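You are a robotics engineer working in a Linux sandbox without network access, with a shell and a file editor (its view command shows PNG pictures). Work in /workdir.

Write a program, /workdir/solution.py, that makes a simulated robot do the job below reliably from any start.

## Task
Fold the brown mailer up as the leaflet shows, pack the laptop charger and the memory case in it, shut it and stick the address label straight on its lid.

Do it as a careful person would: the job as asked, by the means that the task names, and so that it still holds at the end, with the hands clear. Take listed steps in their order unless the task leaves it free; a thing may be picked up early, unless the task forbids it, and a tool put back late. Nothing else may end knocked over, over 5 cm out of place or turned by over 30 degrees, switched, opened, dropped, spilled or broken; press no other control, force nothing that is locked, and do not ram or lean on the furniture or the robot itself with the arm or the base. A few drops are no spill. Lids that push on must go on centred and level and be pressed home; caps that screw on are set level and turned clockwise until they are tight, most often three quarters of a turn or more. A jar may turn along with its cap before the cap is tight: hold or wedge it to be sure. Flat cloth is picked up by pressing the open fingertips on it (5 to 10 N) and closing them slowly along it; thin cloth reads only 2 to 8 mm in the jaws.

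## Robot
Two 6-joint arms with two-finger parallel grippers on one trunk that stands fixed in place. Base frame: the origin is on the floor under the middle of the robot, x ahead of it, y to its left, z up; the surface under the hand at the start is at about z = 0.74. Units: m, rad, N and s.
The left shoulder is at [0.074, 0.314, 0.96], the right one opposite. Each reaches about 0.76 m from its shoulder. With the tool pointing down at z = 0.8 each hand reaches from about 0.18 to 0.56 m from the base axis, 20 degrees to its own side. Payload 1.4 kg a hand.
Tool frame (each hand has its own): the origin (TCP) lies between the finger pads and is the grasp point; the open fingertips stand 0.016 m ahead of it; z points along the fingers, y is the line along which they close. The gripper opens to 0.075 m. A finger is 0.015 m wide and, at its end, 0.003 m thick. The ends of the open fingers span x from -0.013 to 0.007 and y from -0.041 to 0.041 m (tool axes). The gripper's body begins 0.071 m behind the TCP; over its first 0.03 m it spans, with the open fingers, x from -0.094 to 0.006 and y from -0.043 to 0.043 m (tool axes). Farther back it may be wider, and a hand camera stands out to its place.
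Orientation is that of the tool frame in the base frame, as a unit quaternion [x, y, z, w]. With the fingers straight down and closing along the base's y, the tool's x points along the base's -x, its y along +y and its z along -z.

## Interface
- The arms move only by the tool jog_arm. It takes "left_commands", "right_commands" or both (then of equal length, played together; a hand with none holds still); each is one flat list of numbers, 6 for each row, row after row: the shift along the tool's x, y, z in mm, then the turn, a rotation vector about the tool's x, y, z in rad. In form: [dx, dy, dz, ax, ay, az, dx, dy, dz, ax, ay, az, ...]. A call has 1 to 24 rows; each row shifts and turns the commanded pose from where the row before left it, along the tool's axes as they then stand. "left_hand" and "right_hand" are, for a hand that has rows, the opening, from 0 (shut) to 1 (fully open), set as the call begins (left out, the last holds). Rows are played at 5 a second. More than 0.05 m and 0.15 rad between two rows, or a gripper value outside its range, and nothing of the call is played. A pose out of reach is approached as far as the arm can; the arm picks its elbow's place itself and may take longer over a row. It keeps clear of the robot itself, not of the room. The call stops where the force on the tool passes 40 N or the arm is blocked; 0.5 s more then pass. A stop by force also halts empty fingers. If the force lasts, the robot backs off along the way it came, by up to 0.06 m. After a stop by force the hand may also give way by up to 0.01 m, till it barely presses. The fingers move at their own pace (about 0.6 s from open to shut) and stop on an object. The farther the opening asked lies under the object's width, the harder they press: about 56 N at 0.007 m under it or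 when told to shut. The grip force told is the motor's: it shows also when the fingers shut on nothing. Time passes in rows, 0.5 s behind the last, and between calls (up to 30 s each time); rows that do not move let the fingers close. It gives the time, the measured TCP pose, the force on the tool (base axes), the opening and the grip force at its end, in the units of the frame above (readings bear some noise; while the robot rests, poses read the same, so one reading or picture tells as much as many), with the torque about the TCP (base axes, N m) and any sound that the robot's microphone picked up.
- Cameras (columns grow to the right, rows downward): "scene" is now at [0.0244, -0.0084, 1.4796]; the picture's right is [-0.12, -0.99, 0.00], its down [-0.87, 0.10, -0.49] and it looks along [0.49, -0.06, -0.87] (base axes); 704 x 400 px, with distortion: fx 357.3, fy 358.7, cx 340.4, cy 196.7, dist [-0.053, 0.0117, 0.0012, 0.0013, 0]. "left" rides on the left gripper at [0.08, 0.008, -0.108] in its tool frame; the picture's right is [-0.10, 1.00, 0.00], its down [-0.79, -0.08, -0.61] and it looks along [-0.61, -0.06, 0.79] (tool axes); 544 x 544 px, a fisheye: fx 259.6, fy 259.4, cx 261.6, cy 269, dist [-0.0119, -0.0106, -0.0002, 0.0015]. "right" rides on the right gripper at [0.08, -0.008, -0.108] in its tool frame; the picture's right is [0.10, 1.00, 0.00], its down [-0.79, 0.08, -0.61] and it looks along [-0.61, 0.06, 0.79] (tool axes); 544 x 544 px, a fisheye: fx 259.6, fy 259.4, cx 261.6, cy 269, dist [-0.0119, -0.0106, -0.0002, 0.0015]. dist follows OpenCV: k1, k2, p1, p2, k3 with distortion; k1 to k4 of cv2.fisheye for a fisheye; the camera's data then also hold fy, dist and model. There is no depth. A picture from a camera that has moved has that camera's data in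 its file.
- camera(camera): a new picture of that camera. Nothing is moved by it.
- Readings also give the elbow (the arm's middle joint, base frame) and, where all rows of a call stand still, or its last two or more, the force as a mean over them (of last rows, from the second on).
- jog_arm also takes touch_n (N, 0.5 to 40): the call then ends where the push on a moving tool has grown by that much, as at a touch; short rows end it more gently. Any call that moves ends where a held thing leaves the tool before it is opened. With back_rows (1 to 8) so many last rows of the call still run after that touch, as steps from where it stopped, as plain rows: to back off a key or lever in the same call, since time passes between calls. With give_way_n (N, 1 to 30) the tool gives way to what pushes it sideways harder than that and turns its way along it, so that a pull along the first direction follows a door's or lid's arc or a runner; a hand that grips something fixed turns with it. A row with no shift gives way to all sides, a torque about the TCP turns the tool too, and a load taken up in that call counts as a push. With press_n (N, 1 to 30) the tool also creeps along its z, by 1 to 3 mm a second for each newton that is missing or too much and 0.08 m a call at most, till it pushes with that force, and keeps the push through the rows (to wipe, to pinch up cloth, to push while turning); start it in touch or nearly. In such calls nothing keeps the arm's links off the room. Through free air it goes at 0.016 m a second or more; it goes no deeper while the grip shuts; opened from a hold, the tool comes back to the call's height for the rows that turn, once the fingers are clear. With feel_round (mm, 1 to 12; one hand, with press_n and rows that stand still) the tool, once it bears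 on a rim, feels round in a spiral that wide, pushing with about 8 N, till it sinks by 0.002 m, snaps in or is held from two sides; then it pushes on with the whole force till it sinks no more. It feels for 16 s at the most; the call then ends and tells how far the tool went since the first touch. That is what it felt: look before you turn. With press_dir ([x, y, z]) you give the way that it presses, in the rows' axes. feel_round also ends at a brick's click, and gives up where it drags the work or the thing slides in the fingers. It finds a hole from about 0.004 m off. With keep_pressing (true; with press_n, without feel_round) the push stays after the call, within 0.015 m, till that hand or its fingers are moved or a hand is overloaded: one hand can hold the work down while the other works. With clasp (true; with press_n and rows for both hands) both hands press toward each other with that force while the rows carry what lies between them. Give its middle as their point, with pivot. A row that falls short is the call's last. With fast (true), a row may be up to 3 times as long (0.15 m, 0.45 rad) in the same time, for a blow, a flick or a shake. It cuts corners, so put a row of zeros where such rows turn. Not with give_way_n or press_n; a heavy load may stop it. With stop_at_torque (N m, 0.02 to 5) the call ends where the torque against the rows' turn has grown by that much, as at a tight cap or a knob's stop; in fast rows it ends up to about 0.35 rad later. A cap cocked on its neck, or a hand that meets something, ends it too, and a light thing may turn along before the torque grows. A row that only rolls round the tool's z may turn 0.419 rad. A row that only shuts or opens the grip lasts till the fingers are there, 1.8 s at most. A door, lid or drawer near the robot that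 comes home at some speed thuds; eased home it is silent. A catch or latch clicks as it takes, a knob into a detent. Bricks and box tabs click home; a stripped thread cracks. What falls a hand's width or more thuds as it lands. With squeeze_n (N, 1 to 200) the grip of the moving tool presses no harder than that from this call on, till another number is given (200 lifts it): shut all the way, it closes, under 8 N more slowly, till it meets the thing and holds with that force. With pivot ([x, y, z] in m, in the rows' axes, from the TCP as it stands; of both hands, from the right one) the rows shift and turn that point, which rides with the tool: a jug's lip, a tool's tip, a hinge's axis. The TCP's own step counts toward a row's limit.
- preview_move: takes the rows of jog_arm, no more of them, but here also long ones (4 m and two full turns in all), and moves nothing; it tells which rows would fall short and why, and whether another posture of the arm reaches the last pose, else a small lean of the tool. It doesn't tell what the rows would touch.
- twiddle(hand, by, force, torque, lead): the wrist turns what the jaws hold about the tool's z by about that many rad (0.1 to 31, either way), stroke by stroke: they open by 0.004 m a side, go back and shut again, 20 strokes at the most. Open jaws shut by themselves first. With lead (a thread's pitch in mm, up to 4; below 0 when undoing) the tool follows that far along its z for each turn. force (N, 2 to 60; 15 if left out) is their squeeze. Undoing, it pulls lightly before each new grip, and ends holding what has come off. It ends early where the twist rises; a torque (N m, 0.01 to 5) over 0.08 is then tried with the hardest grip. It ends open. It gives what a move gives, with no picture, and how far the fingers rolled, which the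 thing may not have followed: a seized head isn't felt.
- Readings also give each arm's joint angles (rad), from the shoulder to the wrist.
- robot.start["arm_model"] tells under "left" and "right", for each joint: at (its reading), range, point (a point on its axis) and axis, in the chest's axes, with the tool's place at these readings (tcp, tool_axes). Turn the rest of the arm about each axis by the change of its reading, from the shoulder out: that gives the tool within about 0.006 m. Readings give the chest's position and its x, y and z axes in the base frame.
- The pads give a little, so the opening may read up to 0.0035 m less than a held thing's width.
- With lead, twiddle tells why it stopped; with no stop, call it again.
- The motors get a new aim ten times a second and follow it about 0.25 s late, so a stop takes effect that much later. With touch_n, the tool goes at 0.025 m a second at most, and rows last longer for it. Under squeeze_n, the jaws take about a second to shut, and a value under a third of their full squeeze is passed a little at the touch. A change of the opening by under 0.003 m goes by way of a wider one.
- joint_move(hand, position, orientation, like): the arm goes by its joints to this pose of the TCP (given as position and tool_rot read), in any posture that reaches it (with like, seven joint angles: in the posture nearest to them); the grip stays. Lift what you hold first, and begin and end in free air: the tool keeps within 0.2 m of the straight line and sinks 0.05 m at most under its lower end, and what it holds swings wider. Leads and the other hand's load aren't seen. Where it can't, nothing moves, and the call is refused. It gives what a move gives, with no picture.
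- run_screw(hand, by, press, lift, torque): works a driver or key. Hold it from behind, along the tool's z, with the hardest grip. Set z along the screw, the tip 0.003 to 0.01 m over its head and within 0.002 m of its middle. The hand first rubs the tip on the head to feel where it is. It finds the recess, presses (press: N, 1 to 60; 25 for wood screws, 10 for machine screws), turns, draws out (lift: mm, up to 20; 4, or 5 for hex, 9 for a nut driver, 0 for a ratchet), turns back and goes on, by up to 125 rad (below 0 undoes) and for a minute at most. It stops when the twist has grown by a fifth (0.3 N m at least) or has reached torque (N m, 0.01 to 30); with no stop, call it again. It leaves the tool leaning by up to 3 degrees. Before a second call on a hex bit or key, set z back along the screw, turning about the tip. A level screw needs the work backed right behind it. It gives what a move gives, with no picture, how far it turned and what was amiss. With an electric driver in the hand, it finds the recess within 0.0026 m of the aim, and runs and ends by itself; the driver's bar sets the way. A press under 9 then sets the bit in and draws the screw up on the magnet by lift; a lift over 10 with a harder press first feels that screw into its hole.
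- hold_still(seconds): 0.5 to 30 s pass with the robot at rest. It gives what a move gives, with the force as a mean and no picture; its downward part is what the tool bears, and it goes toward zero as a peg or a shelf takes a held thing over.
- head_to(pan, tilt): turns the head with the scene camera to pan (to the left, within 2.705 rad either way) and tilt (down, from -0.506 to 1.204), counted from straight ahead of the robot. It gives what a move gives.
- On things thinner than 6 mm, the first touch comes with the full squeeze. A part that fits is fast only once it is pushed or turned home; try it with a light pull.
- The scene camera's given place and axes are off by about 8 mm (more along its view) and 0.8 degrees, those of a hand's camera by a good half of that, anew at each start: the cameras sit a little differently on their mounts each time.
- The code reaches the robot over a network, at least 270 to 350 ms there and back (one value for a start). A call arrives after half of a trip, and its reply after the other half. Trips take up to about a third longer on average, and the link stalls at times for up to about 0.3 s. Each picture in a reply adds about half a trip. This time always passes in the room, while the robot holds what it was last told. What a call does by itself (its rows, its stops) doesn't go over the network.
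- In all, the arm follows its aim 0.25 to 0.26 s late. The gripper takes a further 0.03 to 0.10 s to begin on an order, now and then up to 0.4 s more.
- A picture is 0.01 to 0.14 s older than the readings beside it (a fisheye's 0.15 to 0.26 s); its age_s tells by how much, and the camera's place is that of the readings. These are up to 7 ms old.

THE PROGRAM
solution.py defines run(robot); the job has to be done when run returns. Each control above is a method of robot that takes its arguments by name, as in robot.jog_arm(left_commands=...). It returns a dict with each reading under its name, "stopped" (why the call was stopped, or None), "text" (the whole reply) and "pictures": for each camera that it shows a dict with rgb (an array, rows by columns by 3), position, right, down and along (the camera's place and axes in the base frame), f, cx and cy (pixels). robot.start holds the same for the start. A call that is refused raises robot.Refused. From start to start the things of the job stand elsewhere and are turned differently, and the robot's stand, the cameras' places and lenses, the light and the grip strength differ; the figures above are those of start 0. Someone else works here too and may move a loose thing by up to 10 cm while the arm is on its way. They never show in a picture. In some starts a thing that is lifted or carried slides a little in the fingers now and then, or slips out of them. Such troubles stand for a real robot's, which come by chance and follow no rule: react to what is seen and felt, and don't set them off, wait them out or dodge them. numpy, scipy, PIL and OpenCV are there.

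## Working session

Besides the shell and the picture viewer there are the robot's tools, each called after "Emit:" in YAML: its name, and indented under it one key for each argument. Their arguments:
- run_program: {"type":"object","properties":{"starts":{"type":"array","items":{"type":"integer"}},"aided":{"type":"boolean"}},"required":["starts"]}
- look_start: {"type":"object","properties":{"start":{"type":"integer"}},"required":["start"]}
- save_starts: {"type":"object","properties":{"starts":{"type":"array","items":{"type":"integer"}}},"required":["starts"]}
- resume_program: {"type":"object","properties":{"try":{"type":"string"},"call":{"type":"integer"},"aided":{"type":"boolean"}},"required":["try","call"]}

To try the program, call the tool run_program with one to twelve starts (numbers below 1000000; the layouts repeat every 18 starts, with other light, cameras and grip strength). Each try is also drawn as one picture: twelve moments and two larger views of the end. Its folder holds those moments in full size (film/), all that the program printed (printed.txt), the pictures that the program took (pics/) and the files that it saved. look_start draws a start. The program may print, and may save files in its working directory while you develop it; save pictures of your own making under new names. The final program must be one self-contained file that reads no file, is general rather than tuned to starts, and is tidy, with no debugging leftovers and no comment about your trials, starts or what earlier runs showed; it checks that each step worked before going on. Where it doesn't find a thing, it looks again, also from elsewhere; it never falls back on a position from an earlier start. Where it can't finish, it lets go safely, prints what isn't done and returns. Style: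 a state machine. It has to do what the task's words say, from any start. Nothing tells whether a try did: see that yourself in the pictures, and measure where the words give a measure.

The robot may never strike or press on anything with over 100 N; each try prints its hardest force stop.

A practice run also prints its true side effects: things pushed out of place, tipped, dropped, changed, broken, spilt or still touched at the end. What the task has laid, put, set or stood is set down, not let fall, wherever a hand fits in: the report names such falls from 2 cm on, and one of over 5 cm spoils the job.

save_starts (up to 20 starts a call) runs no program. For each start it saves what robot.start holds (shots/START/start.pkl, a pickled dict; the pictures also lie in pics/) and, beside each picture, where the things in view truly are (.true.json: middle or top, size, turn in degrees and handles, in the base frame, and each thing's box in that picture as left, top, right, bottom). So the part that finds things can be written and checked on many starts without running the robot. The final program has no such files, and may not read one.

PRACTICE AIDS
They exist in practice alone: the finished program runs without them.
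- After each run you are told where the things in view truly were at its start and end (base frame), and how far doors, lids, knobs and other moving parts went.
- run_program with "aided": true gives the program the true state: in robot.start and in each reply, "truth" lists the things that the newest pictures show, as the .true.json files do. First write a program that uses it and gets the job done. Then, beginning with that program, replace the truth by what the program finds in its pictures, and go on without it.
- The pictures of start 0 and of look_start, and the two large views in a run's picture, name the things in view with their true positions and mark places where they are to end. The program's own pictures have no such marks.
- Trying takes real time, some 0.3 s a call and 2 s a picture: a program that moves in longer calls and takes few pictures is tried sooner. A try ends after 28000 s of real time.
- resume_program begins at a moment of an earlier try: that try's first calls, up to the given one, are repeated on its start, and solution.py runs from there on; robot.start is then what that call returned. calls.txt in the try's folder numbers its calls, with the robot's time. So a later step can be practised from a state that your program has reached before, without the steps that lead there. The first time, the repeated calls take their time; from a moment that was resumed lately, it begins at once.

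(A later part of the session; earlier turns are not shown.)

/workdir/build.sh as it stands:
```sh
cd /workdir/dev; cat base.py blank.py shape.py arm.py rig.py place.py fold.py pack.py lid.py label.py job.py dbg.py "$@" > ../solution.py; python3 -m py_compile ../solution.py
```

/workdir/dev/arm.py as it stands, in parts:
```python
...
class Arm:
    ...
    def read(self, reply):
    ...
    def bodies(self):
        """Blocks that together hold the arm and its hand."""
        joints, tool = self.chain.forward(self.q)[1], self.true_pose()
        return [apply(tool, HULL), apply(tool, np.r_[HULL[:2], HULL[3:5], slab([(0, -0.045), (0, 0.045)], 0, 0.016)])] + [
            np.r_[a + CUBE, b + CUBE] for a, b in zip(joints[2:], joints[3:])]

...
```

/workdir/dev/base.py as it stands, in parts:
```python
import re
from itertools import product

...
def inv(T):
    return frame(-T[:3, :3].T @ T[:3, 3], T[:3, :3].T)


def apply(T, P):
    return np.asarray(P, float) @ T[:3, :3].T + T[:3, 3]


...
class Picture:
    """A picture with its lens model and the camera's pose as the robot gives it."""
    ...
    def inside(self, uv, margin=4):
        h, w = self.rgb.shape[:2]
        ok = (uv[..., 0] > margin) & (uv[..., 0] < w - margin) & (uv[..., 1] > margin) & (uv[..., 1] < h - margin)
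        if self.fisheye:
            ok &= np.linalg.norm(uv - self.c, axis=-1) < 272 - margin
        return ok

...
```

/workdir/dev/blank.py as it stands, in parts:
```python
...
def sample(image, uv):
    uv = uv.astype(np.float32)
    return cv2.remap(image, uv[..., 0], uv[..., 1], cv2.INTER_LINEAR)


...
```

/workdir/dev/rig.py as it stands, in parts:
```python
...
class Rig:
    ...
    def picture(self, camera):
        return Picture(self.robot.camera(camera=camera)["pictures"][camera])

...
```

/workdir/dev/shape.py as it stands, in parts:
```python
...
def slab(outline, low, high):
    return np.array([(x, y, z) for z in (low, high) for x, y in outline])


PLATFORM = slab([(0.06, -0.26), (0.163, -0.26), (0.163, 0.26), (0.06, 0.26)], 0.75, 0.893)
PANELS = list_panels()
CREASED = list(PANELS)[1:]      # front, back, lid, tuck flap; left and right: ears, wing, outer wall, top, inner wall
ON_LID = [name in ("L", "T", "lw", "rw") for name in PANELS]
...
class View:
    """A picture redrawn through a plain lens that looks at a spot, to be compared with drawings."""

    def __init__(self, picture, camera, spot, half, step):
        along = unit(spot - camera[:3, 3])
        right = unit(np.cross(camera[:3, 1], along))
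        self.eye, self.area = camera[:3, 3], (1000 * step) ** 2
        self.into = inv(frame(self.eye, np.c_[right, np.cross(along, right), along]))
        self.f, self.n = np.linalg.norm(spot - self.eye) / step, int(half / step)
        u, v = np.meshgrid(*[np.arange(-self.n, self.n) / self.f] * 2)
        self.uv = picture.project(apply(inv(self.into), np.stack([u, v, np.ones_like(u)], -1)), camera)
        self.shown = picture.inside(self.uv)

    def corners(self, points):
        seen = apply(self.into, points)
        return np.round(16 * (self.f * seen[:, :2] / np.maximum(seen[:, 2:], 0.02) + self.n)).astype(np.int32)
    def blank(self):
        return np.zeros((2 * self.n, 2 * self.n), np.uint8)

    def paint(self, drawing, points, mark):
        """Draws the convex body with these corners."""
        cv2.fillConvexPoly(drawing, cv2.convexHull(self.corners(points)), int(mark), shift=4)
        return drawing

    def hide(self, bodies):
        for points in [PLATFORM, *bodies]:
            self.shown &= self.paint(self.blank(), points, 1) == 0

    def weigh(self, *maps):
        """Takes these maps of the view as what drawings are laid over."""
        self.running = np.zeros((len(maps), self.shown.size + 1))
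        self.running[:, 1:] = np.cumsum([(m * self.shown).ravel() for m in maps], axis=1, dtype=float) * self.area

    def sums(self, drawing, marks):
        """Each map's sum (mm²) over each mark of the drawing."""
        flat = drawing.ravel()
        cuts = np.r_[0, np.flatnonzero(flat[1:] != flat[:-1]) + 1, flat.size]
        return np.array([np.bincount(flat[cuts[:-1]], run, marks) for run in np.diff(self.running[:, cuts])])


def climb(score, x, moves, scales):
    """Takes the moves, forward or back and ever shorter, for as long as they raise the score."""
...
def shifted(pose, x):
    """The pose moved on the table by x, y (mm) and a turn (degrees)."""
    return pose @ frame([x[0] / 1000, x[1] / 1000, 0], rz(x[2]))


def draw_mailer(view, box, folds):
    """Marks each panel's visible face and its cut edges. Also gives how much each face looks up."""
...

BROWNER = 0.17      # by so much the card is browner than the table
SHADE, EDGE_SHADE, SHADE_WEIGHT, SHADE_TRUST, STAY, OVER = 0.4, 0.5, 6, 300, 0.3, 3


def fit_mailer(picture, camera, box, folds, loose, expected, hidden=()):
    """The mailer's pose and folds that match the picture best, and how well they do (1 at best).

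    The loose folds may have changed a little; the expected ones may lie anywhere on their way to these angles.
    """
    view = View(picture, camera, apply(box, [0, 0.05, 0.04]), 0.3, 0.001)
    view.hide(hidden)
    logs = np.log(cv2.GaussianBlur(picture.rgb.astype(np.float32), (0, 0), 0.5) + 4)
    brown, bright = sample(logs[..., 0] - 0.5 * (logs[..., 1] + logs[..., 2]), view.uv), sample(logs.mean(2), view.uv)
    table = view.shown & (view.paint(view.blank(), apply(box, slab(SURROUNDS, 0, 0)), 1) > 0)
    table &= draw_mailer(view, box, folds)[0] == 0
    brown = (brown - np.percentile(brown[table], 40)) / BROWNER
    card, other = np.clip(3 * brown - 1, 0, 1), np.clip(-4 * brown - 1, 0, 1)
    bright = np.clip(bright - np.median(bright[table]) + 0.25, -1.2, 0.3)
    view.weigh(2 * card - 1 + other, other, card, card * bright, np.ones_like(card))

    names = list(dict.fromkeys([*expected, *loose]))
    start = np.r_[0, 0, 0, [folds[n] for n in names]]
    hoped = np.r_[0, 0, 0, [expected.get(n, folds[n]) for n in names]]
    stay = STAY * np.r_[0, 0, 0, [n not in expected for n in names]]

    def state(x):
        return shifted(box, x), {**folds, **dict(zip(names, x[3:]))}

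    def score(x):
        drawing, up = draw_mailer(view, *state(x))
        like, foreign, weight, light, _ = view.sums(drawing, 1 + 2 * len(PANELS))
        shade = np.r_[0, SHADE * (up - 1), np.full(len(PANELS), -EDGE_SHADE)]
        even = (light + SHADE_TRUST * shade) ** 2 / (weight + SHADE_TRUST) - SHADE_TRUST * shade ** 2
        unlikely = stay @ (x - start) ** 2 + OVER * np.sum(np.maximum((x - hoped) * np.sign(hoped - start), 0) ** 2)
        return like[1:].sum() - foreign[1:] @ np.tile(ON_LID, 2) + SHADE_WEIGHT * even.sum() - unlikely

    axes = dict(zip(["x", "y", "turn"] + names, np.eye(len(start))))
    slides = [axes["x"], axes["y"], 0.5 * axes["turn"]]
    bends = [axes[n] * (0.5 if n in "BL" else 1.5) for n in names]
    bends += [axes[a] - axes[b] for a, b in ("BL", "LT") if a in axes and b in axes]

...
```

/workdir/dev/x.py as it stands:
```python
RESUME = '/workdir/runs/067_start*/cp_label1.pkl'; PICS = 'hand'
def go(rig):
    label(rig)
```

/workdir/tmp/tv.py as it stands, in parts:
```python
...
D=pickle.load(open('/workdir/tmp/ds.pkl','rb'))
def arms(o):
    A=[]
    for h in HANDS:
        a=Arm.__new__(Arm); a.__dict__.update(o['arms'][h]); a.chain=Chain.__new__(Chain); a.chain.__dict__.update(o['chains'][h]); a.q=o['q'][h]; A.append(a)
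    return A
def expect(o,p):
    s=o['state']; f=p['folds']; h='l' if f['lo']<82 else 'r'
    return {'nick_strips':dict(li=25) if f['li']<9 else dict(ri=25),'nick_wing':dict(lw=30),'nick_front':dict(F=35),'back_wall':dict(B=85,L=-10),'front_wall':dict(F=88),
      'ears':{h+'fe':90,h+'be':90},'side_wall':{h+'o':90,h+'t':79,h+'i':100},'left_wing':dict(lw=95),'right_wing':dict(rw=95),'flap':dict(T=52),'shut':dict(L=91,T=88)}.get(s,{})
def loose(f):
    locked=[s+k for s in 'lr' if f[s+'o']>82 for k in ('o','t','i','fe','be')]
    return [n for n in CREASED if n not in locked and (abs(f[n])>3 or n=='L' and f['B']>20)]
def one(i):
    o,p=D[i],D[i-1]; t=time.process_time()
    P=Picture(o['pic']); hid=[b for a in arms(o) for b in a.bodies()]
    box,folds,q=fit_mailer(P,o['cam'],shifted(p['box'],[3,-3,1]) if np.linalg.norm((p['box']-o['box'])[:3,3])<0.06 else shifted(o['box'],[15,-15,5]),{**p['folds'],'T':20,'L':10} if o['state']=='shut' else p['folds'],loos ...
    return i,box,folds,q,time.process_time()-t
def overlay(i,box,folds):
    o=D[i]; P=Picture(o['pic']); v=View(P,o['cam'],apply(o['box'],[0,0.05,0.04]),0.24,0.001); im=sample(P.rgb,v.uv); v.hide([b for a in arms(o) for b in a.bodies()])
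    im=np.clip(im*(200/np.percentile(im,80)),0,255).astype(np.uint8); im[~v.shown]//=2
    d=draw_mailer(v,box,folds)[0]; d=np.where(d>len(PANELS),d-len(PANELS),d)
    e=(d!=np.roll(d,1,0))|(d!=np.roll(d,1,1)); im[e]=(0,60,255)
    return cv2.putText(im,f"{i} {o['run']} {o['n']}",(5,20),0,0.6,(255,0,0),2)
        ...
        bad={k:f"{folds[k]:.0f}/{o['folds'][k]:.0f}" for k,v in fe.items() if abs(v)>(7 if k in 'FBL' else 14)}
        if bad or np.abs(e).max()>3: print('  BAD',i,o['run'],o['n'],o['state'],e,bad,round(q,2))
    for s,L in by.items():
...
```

View /workdir/tmp/a.png

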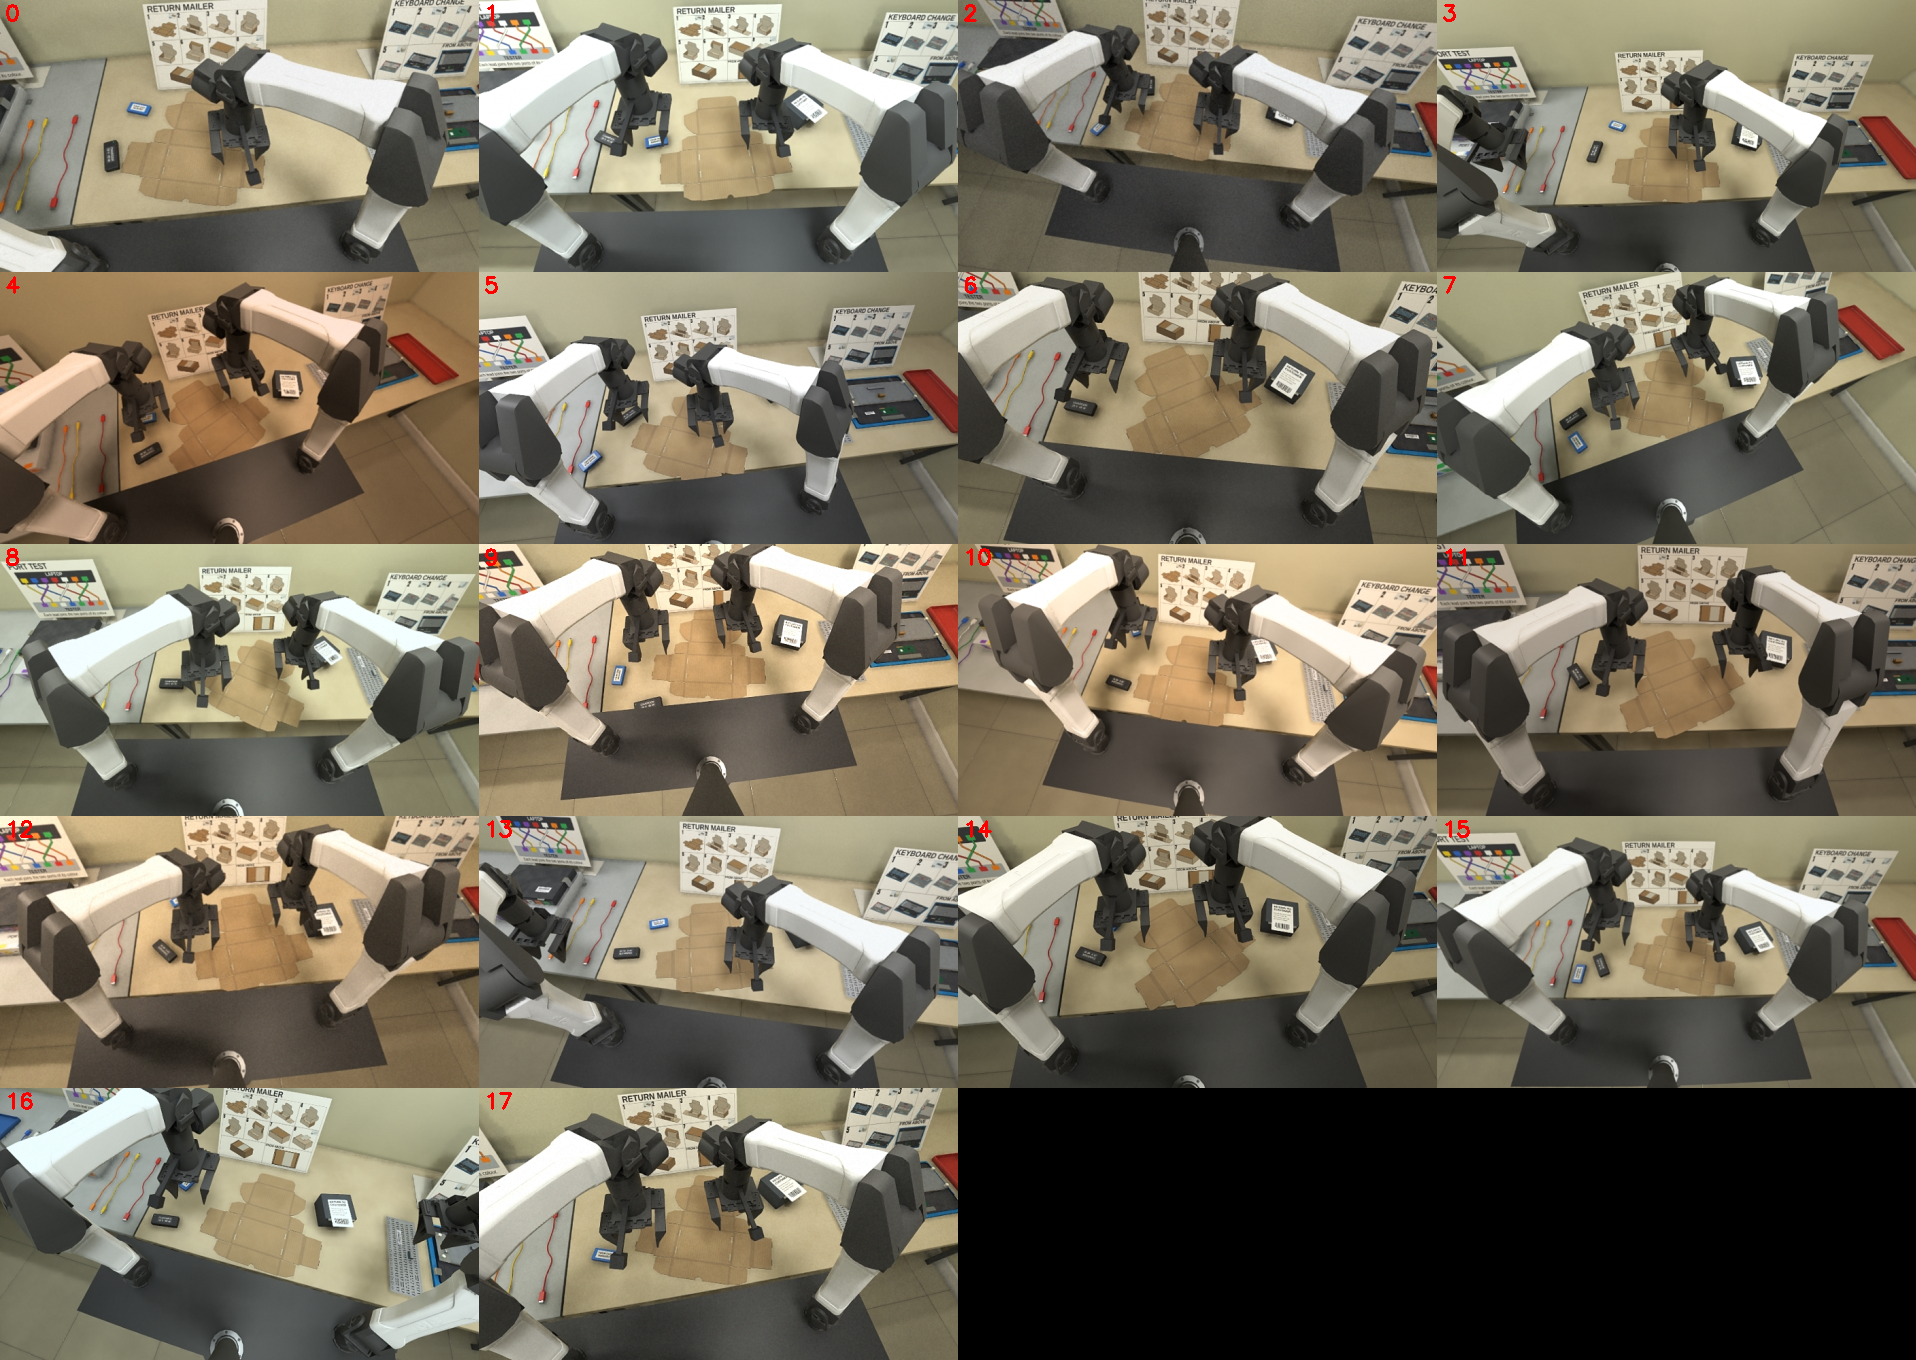

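```bash
cd /workdir; python3 tmp/tv.py show 205 -205 206 -206 203 -203 346 345 >/dev/null; python3 - <<'E'
import cv2
im=cv2.imread('/workdir/tmp/a.png'); t=[im[r*480+120:r*480+420,c*480+60:c*480+400] for r in (0,1) for c in range(4)]
import numpy as np
cv2.imwrite('/workdir/tmp/a.png',cv2.resize(np.vstack([np.hstack(t[:4]),np.hstack(t[4:])]),None,fx=1.35,fy=1.35))
E
```

```text
(no output)
```

View /workdir/tmp/a.png

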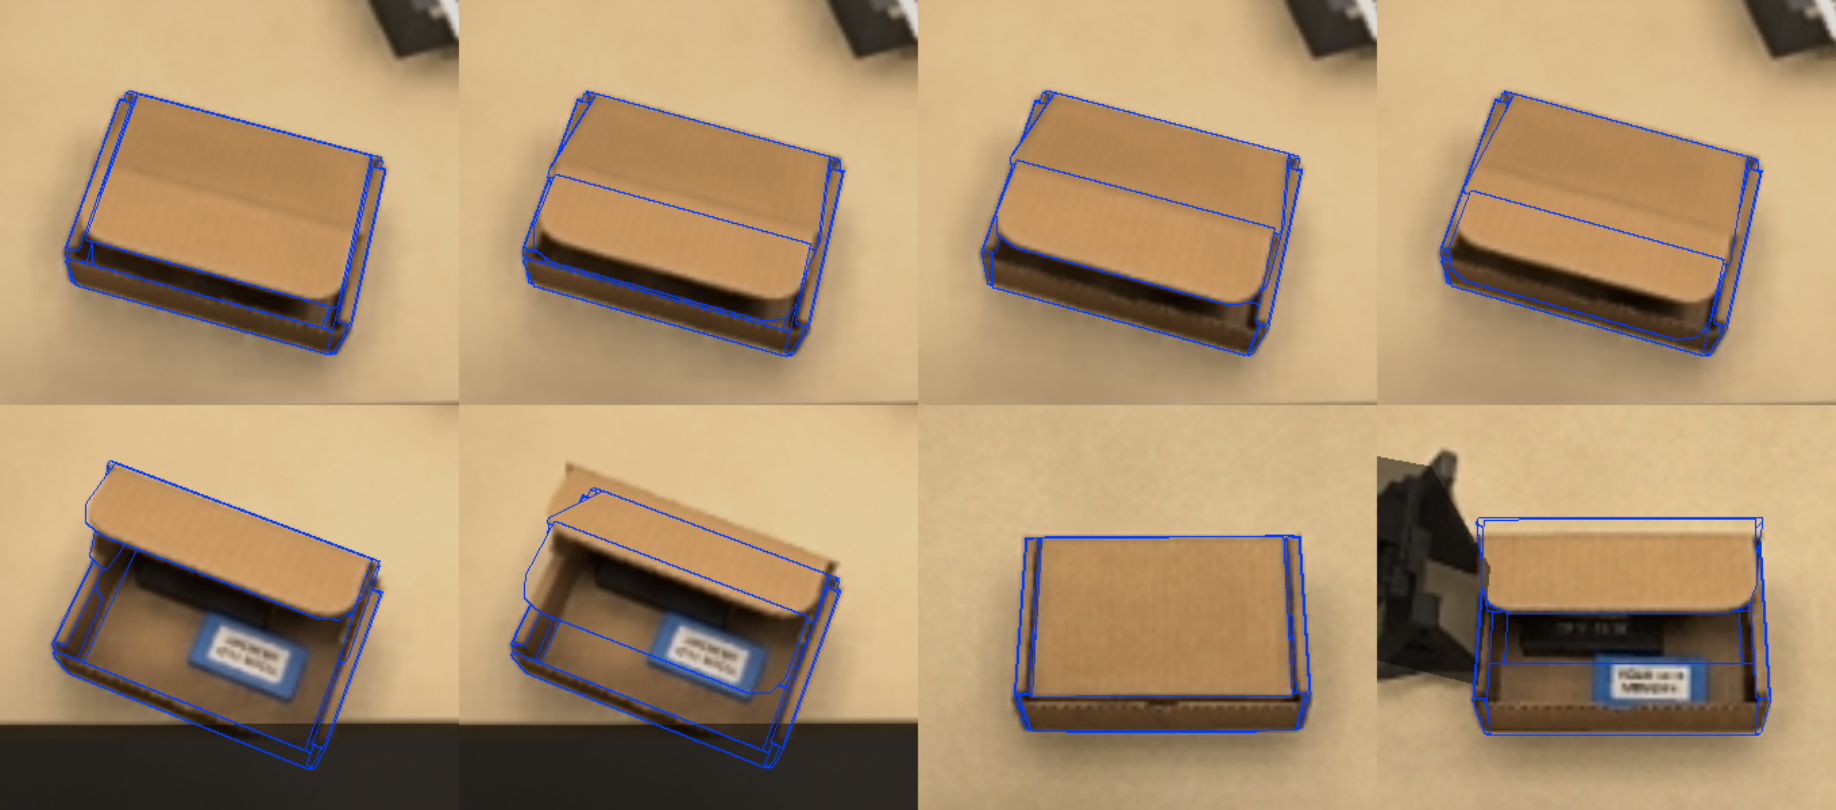

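```bash
cd /workdir; python3 - <<'E'
s=open('dev/shape.py').read()
i=s.index('BROWNER = ')
s=s[:i]+'''BROWNER = 0.17      # by so much the card is browner than the table
SURROUNDS = slab([(-0.26, -0.13), (0.26, -0.13), (0.26, 0.25), (-0.26, 0.25)], 0, 0)


def tones(picture):
    """Brownness and brightness, both logarithmic."""
    logs = np.log(cv2.GaussianBlur(picture.rgb.astype(np.float32), (0, 0), 0.5) + 4)
    return logs[..., 0] - 0.5 * (logs[..., 1] + logs[..., 2]), logs.mean(2)


def fit_mailer(picture, camera, box, folds, ranges, hidden):
    """The mailer's pose and its folds within these ranges that match the picture best, and how well (1 at best).

    A drawing scores by the card that it covers, and by how evenly each of its faces is lit.
    """
    view = View(picture, camera, apply(box, [0, 0.05, 0.04]), 0.3, 0.001, hidden)
    brown, bright = (sample(tone, view.uv) for tone in tones(picture))
    table = view.shown & (view.paint(view.blank(), apply(box, SURROUNDS), 1) > 0) & (draw_mailer(view, box, folds)[0] == 0)
    brown = (brown - np.percentile(brown[table], 40)) / BROWNER
    card, other = np.clip(3 * brown - 1, 0, 1), np.clip(-4 * brown - 1, 0, 1)
    bright = np.clip(bright - np.median(bright[table]) + 0.25, -1.2, 0.3)
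    view.weigh(2 * card - 1 + other, other, card, card * bright, np.ones_like(card))

    names, marks = list(ranges), 1 + 2 * len(PANELS)
    low, high = np.array([(-150, 150)] * 3 + [ranges[n] for n in names], float).T
    start = np.clip(np.r_[0, 0, 0, [folds[n] for n in names]], low, high)
    unknown = [k for k in range(3, len(start)) if high[k] - low[k] > 25]
    steady = np.r_[0, 0, 0, high[3:] - low[3:] <= 25]

    def state(x):
        return shifted(box, x), {**folds, **dict(zip(names, x[3:]))}

    def score(x):
        if (x < low).any() or (x > high).any():
            return -np.inf
        drawing, up = draw_mailer(view, *state(x))
        like, foreign, weight, light, _ = view.sums(drawing, marks)
        shade = np.r_[0, 0.4 * (up - 1), np.full(len(PANELS), -0.5)]
        even = (light + 300 * shade) ** 2 / (weight + 300) - 300 * shade ** 2
        return like[1:].sum() - foreign[1:] @ np.tile(ON_LID, 2) + 6 * even.sum() - 0.3 * steady @ (x - start) ** 2

    def with_angles(x, places, angles):
        x = x.copy()
        x[places] = angles
        return x

    axes = dict(zip(["x", "y", "turn"] + names, np.eye(len(start))))
    slides = [axes["x"], axes["y"], 0.5 * axes["turn"]]
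    bends = [axes[n] * (0.5 if n in "BL" else 1.5) for n in names]
    bends += [axes[a] - axes[b] for a, b in ("BL", "LT") if a in axes and b in axes]

    def refined(x):
        for scales in ((4, 2), (2, 1, 0.5)):
            for k in unknown:
                x = max([x] + [with_angles(x, k, a) for a in np.linspace(low[k], high[k], 24)], key=score)
            x, best = climb(score, x, slides + bends, scales)
        return x, best

    grid = product(*(np.linspace(low[k], high[k], 7 - len(unknown)) for k in unknown))
    rough = sorted((climb(score, with_angles(start, unknown, angles), slides, (12, 4)) for angles in grid), key=lambda f: -f[1])
    x = max((refined(x) for x, _ in rough[:3]), key=lambda f: f[1])[0]
    like, foreign, _, _, area = view.sums(draw_mailer(view, *state(x))[0], marks)[:, 1:].sum(1)
    return *state(x), like / max(area - foreign, 5000)


def rolled(folds, side):
    return folds[side + "o"] > 82 and folds[side + "t"] > 55 and folds[side + "i"] > 80


def leeway(folds):
    """The ranges within which the creased folds may have crept."""
    fast = [side + n for side in "lr" if rolled(folds, side) for n in ("o", "t", "i", "fe", "be")]
    ranges = {n: (folds[n] - 9, folds[n] + 9) for n in CREASED
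              if n not in fast and (abs(folds[n]) > 4 or n == "L" and folds["B"] > 20)}
    if len(fast) == 10:
        ranges.update(F=(83, 87), B=(83, 92))
    ranges.update({n: (88, 97) for n in ("lw", "rw") if folds[n] > 88})
    return ranges
'''
s=s.replace('def __init__(self, picture, camera, spot, half, step):','def __init__(self, picture, camera, spot, half, step, hidden=()):')
s=s.replace('''        self.shown = picture.inside(self.uv)
''','''        self.shown = picture.inside(self.uv)
        for points in hidden:
            self.shown &= self.paint(self.blank(), points, 1) == 0
''')
i=s.index('    def hide('); j=s.index('    def weigh('); s=s[:i]+s[j:]
s=s.replace('[(0.06, -0.26), (0.163, -0.26), (0.163, 0.26), (0.06, 0.26)]','[(0.06, -0.4), (0.163, -0.4), (0.163, 0.4), (0.06, 0.4)]')
open('dev/shape.py','w').write(s)
s=open('tmp/tv.py').read()
i=s.index("    return {'nick_strips'"); j=s.index('def one(')
s=s[:i]+'''    return {'nick_strips':dict(li=(0,40)) if f['li']<9 else dict(ri=(0,40)),'nick_wing':dict(lw=(0,45)),'nick_front':dict(F=(0,45)),'back_wall':dict(B=(0,95),L=(-22,8)),'front_wall':dict(F=(0,95)),
      'ears':{h+'fe':(0,98),h+'be':(0,98)},'side_wall':{h+'o':(0,90),h+'t':(0,84),h+'i':(0,102)},'left_wing':dict(lw=(0,97),L=(-20,10)),'right_wing':dict(rw=(0,97),L=(-20,10)),'flap':dict(T=(0,56),L=(-20,10)),'shut':dict(L=(-10,92),T=(20,90))}.get(s,{})
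'''+s[j:]
s=s.replace("{**p['folds'],'T':20,'L':10} if o['state']=='shut' else p['folds'],loose(p['folds']),expect(o,p),hid)","p['folds'],{**leeway(p['folds']),**expect(o,p)},hid+[PLATFORM])")
s=s.replace("0.24,0.001); im=sample(P.rgb,v.uv); v.hide([b for a in arms(o) for b in a.bodies()])","0.24,0.001,[PLATFORM]+[b for a in arms(o) for b in a.bodies()]); im=sample(P.rgb,v.uv)")
s=s.replace("print('  BAD'","print('  BAD',f\"B{folds['B']:.0f}\"")
open('tmp/tv.py','w').write(s)
E
./build.sh truth.py x.py; python3 tmp/tv.py 'wall|ears|_wing|flap|shut|label' 1
```

```text
  BAD B88 201 067_start10 387 flap [0.9 0.4 0.7] {'L': '6/-5', 'T': '8/51'} 0.88
  BAD B83 202 067_start10 397 shut [-0.4  0.2 -0.3] {'B': '83/91', 'L': '16/4'} 0.89
  BAD B85 203 067_start10 416 shut [ 0.7 -0.7 -0.5] {'L': '23/42'} 0.89
  BAD B84 205 067_start10 457 shut [0.6 1.1 0. ] {'L': '92/62', 'T': '82/26'} 0.99
  BAD B87 206 067_start10 477 shut [0.5 1.2 0.3] {'L': '90/68', 'T': '84/25'} 1.0
  BAD B83 264 067_start17 210 side_wall [0.7 0.1 0. ] {'lt': '65/80'} 0.97
  BAD B84 275 067_start17 363 flap [ 0.4  0.4 -0.3] {'L': '9/-6', 'T': '7/51'} 0.91
  BAD B84 276 067_start17 373 shut [ 0.2 -0.2  0.5] {'B': '84/91', 'L': '13/2'} 0.89
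  BAD B83 334 067_start9 247 side_wall [ 0.4 -0.8  0. ] {'lt': '64/80'} 0.97
  BAD B83 344 067_start9 389 flap [ 0.9 -0.6  0.2] {'L': '10/-5', 'T': '14/50'} 0.91
  BAD B85 345 067_start9 399 shut [ 0.9 -1.  -0.3] {'L': '38/28'} 0.85
nick_wing   15 [-0.7 -0.1  0.3] [0.6 0.5 0.4] q0.95 t0.8 lw-2±2 li+1±3 ri-2±1
back_wall   16 [-0.5 -0.5  0. ] [0.5 0.7 0.2] q0.95 t2.0 B-1±1 L+1±2 lw+1±2 li+0±2 ri-2±2
front_wall  29 [-0.5  0.   0. ] [0.5 0.6 0.3] q0.95 t1.2 F-1±1 lw+3±2 li+2±4 ri-4±2
ears        13 [-0.5 -0.1  0. ] [0.5 0.6 0.4] q0.96 t2.1 lfe+1±1 lbe+1±1 lw+2±1 li+1±2 rfe-0±1 rbe+0±2 ri-1±1
side_wall   11 [-0.6 -0.1  0. ] [0.5 0.6 0.3] q0.96 t3.8 lfe+2±4 lw+3±2 lo-1±1 lt-8±9 li-4±6 ro-2±0 rt-2±5 ri-3±4
left_wing    6 [-0.3 -0.   0. ] [0.4 0.4 0.3] q0.91 t1.9 F-1±0 B+1±0 L-0±1 lw+2±1
right_wing   6 [ 0.9 -0.3  0.5] [0.7 0.3 0.5] q0.91 t1.6 F-1±2 L-0±2 lw+2±1 rw+3±1
flap         3 [0.9 0.4 0.2] [0.2 0.5 0.4] q0.88 t2.0 L+15±2 T-43±3 lw+2±0
shut        12 [ 0.5 -0.4 -0.3] [0.5 1.1 0.3] q0.85 t2.2 F+0±1 B-8±1 L+1±12 T-5±24 lw-1±2 rw-2±3
label        3 [ 0.5 -1.  -0. ] [0.4 0.8 0.2] q0.98 t0.4 
```

```bash
cd /workdir; sed -i 's/    x = max((refined(x) for x, _ in rough\[:3\]), key=lambda f: f\[1\])\[0\]/    x, best = max((refined(x) for x, _ in rough[:3]), key=lambda f: f[1])/; s/    return \*state(x), like \/ max(area - foreign, 5000)/    return Fit(*state(x), best, like \/ max(area - foreign, 5000))/' dev/shape.py
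python3 - <<'E'
s=open('/workdir/dev/shape.py').read()
s=s.replace('BROWNER = 0.17','Fit = namedtuple("Fit", "pose folds score quality")\nBROWNER = 0.17'); open('/workdir/dev/shape.py','w').write(s)
s=open('/workdir/dev/base.py').read()
s=s.replace('from itertools','from collections import namedtuple\nfrom itertools'); open('/workdir/dev/base.py','w').write(s)
s=open('/workdir/tmp/tv.py').read()
s=s.replace('box,folds,q=fit','box,folds,_,q=fit').replace("'flap':dict(T=(0,56),L=(-20,10))","'flap':dict(T=(0,56),L=(-14,1))"); open('/workdir/tmp/tv.py','w').write(s)
E
./build.sh truth.py x.py; cat > tmp/t2.py <<'E'
from tv import *
for i in [i for i,o in enumerate(D) if o['state'] in('shut','label')]:
    o=D[i]; P=Picture(o['pic']); hid=[b for a in arms(o) for b in a.bodies()]+[PLATFORM]; f=o['folds']; s=''
    for r in (dict(B=(89,92),L=(88,92),T=(86,90)),dict(L=(-10,78),T=(20,90))):
        F=fit_mailer(P,o['cam'],shifted(o['box'],[2,2,1]),f,{**leeway(f),**r},hid); d=inv(o['box'])@F.pose
        s+=f"  {F.score:7.0f} q{F.quality:.2f} B{F.folds['B']:.0f} L{F.folds['L']:.0f} T{F.folds['T']:.0f} {d[:2,3]*1000}"
    print(i,o['state'],f['B'],f['L'],'L' in o['fresh'],f['T'],s)
E
cd tmp; python3 t2.py; cd ..; python3 tmp/tv.py flap 1
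```

```text
202 shut 91.2 4.2 True 50.4     91539 q0.85 B89 L88 T90 [-1.5  1.9]   120235 q0.88 B83 L19 T33 [-0.5 -0. ]
203 shut 84.0 42.0 False 48.0     49828 q0.89 B92 L88 T86 [1. 2.]    70943 q0.71 B86 L10 T64 [  0.4 -22.5]
204 shut 84.0 42.0 False 29.0     57301 q0.95 B89 L92 T86 [0.5 2. ]    76055 q0.94 B84 L34 T52 [1.5 1. ]
205 shut 84.0 62.0 False 26.0     74103 q0.99 B89 L88 T90 [1.4 5.5]    76223 q0.99 B84 L57 T25 [1. 1.]
206 shut 84.0 68.0 False 25.0     72713 q1.00 B89 L88 T90 [-0.  3.]    73935 q0.99 B84 L58 T25 [0.  0.5]
276 shut 91.2 1.9 True 50.3    112280 q0.86 B89 L88 T89 [0.5 1. ]   141442 q0.89 B83 L14 T46 [ 0. -0.]
277 shut 91.0 52.0 False 42.0     52041 q0.97 B89 L88 T86 [-0.9 -2.1]    54166 q0.97 B91 L48 T52 [ 0.1 -2. ]
278 shut 91.0 53.0 False 40.0     49541 q0.96 B89 L88 T86 [-0.9 -3.1]    53252 q0.98 B90 L56 T25 [ 0.1 -1. ]
279 shut 91.0 54.0 False 40.0     51373 q0.96 B89 L88 T86 [-0.4 -2.5]    55110 q0.98 B90 L56 T29 [ 0.  -0.5]
280 shut 91.0 54.0 False 38.0     53513 q0.95 B89 L88 T86 [-4.4 -2.1]    57034 q0.99 B90 L55 T36 [ 1. -0.]
345 shut 91.2 28.0 True 49.7     53739 q0.89 B89 L92 T88 [ 0.5 -0.5]    77006 q0.89 B90 L30 T45 [1. 1.]
346 shut 91.0 91.0 False 88.0     58544 q0.99 B90 L92 T90 [ 0.5 -0. ]    56562 q0.99 B92 L29 T20 [1.  1.5]
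347 label 91.0 91.0 False 88.0     53924 q0.99 B90 L92 T90 [-0.5  0.5]    52747 q0.99 B91 L56 T27 [-1.   0.9]
348 label 91.0 91.0 False 88.0     53821 q0.99 B91 L92 T90 [ 0.5 -0. ]    52699 q0.99 B91 L54 T33 [-0.5 -0. ]
349 label 91.0 91.0 False 88.0     53675 q0.99 B91 L92 T90 [ 0.5 -0. ]    52498 q0.99 B92 L56 T20 [-0.5  0.5]
flap         3 [ 0.9  0.4 -0. ] [0.2 0.5 0.4] q0.90 t1.3 L+0±3 T+2±3 lw+1±0
```

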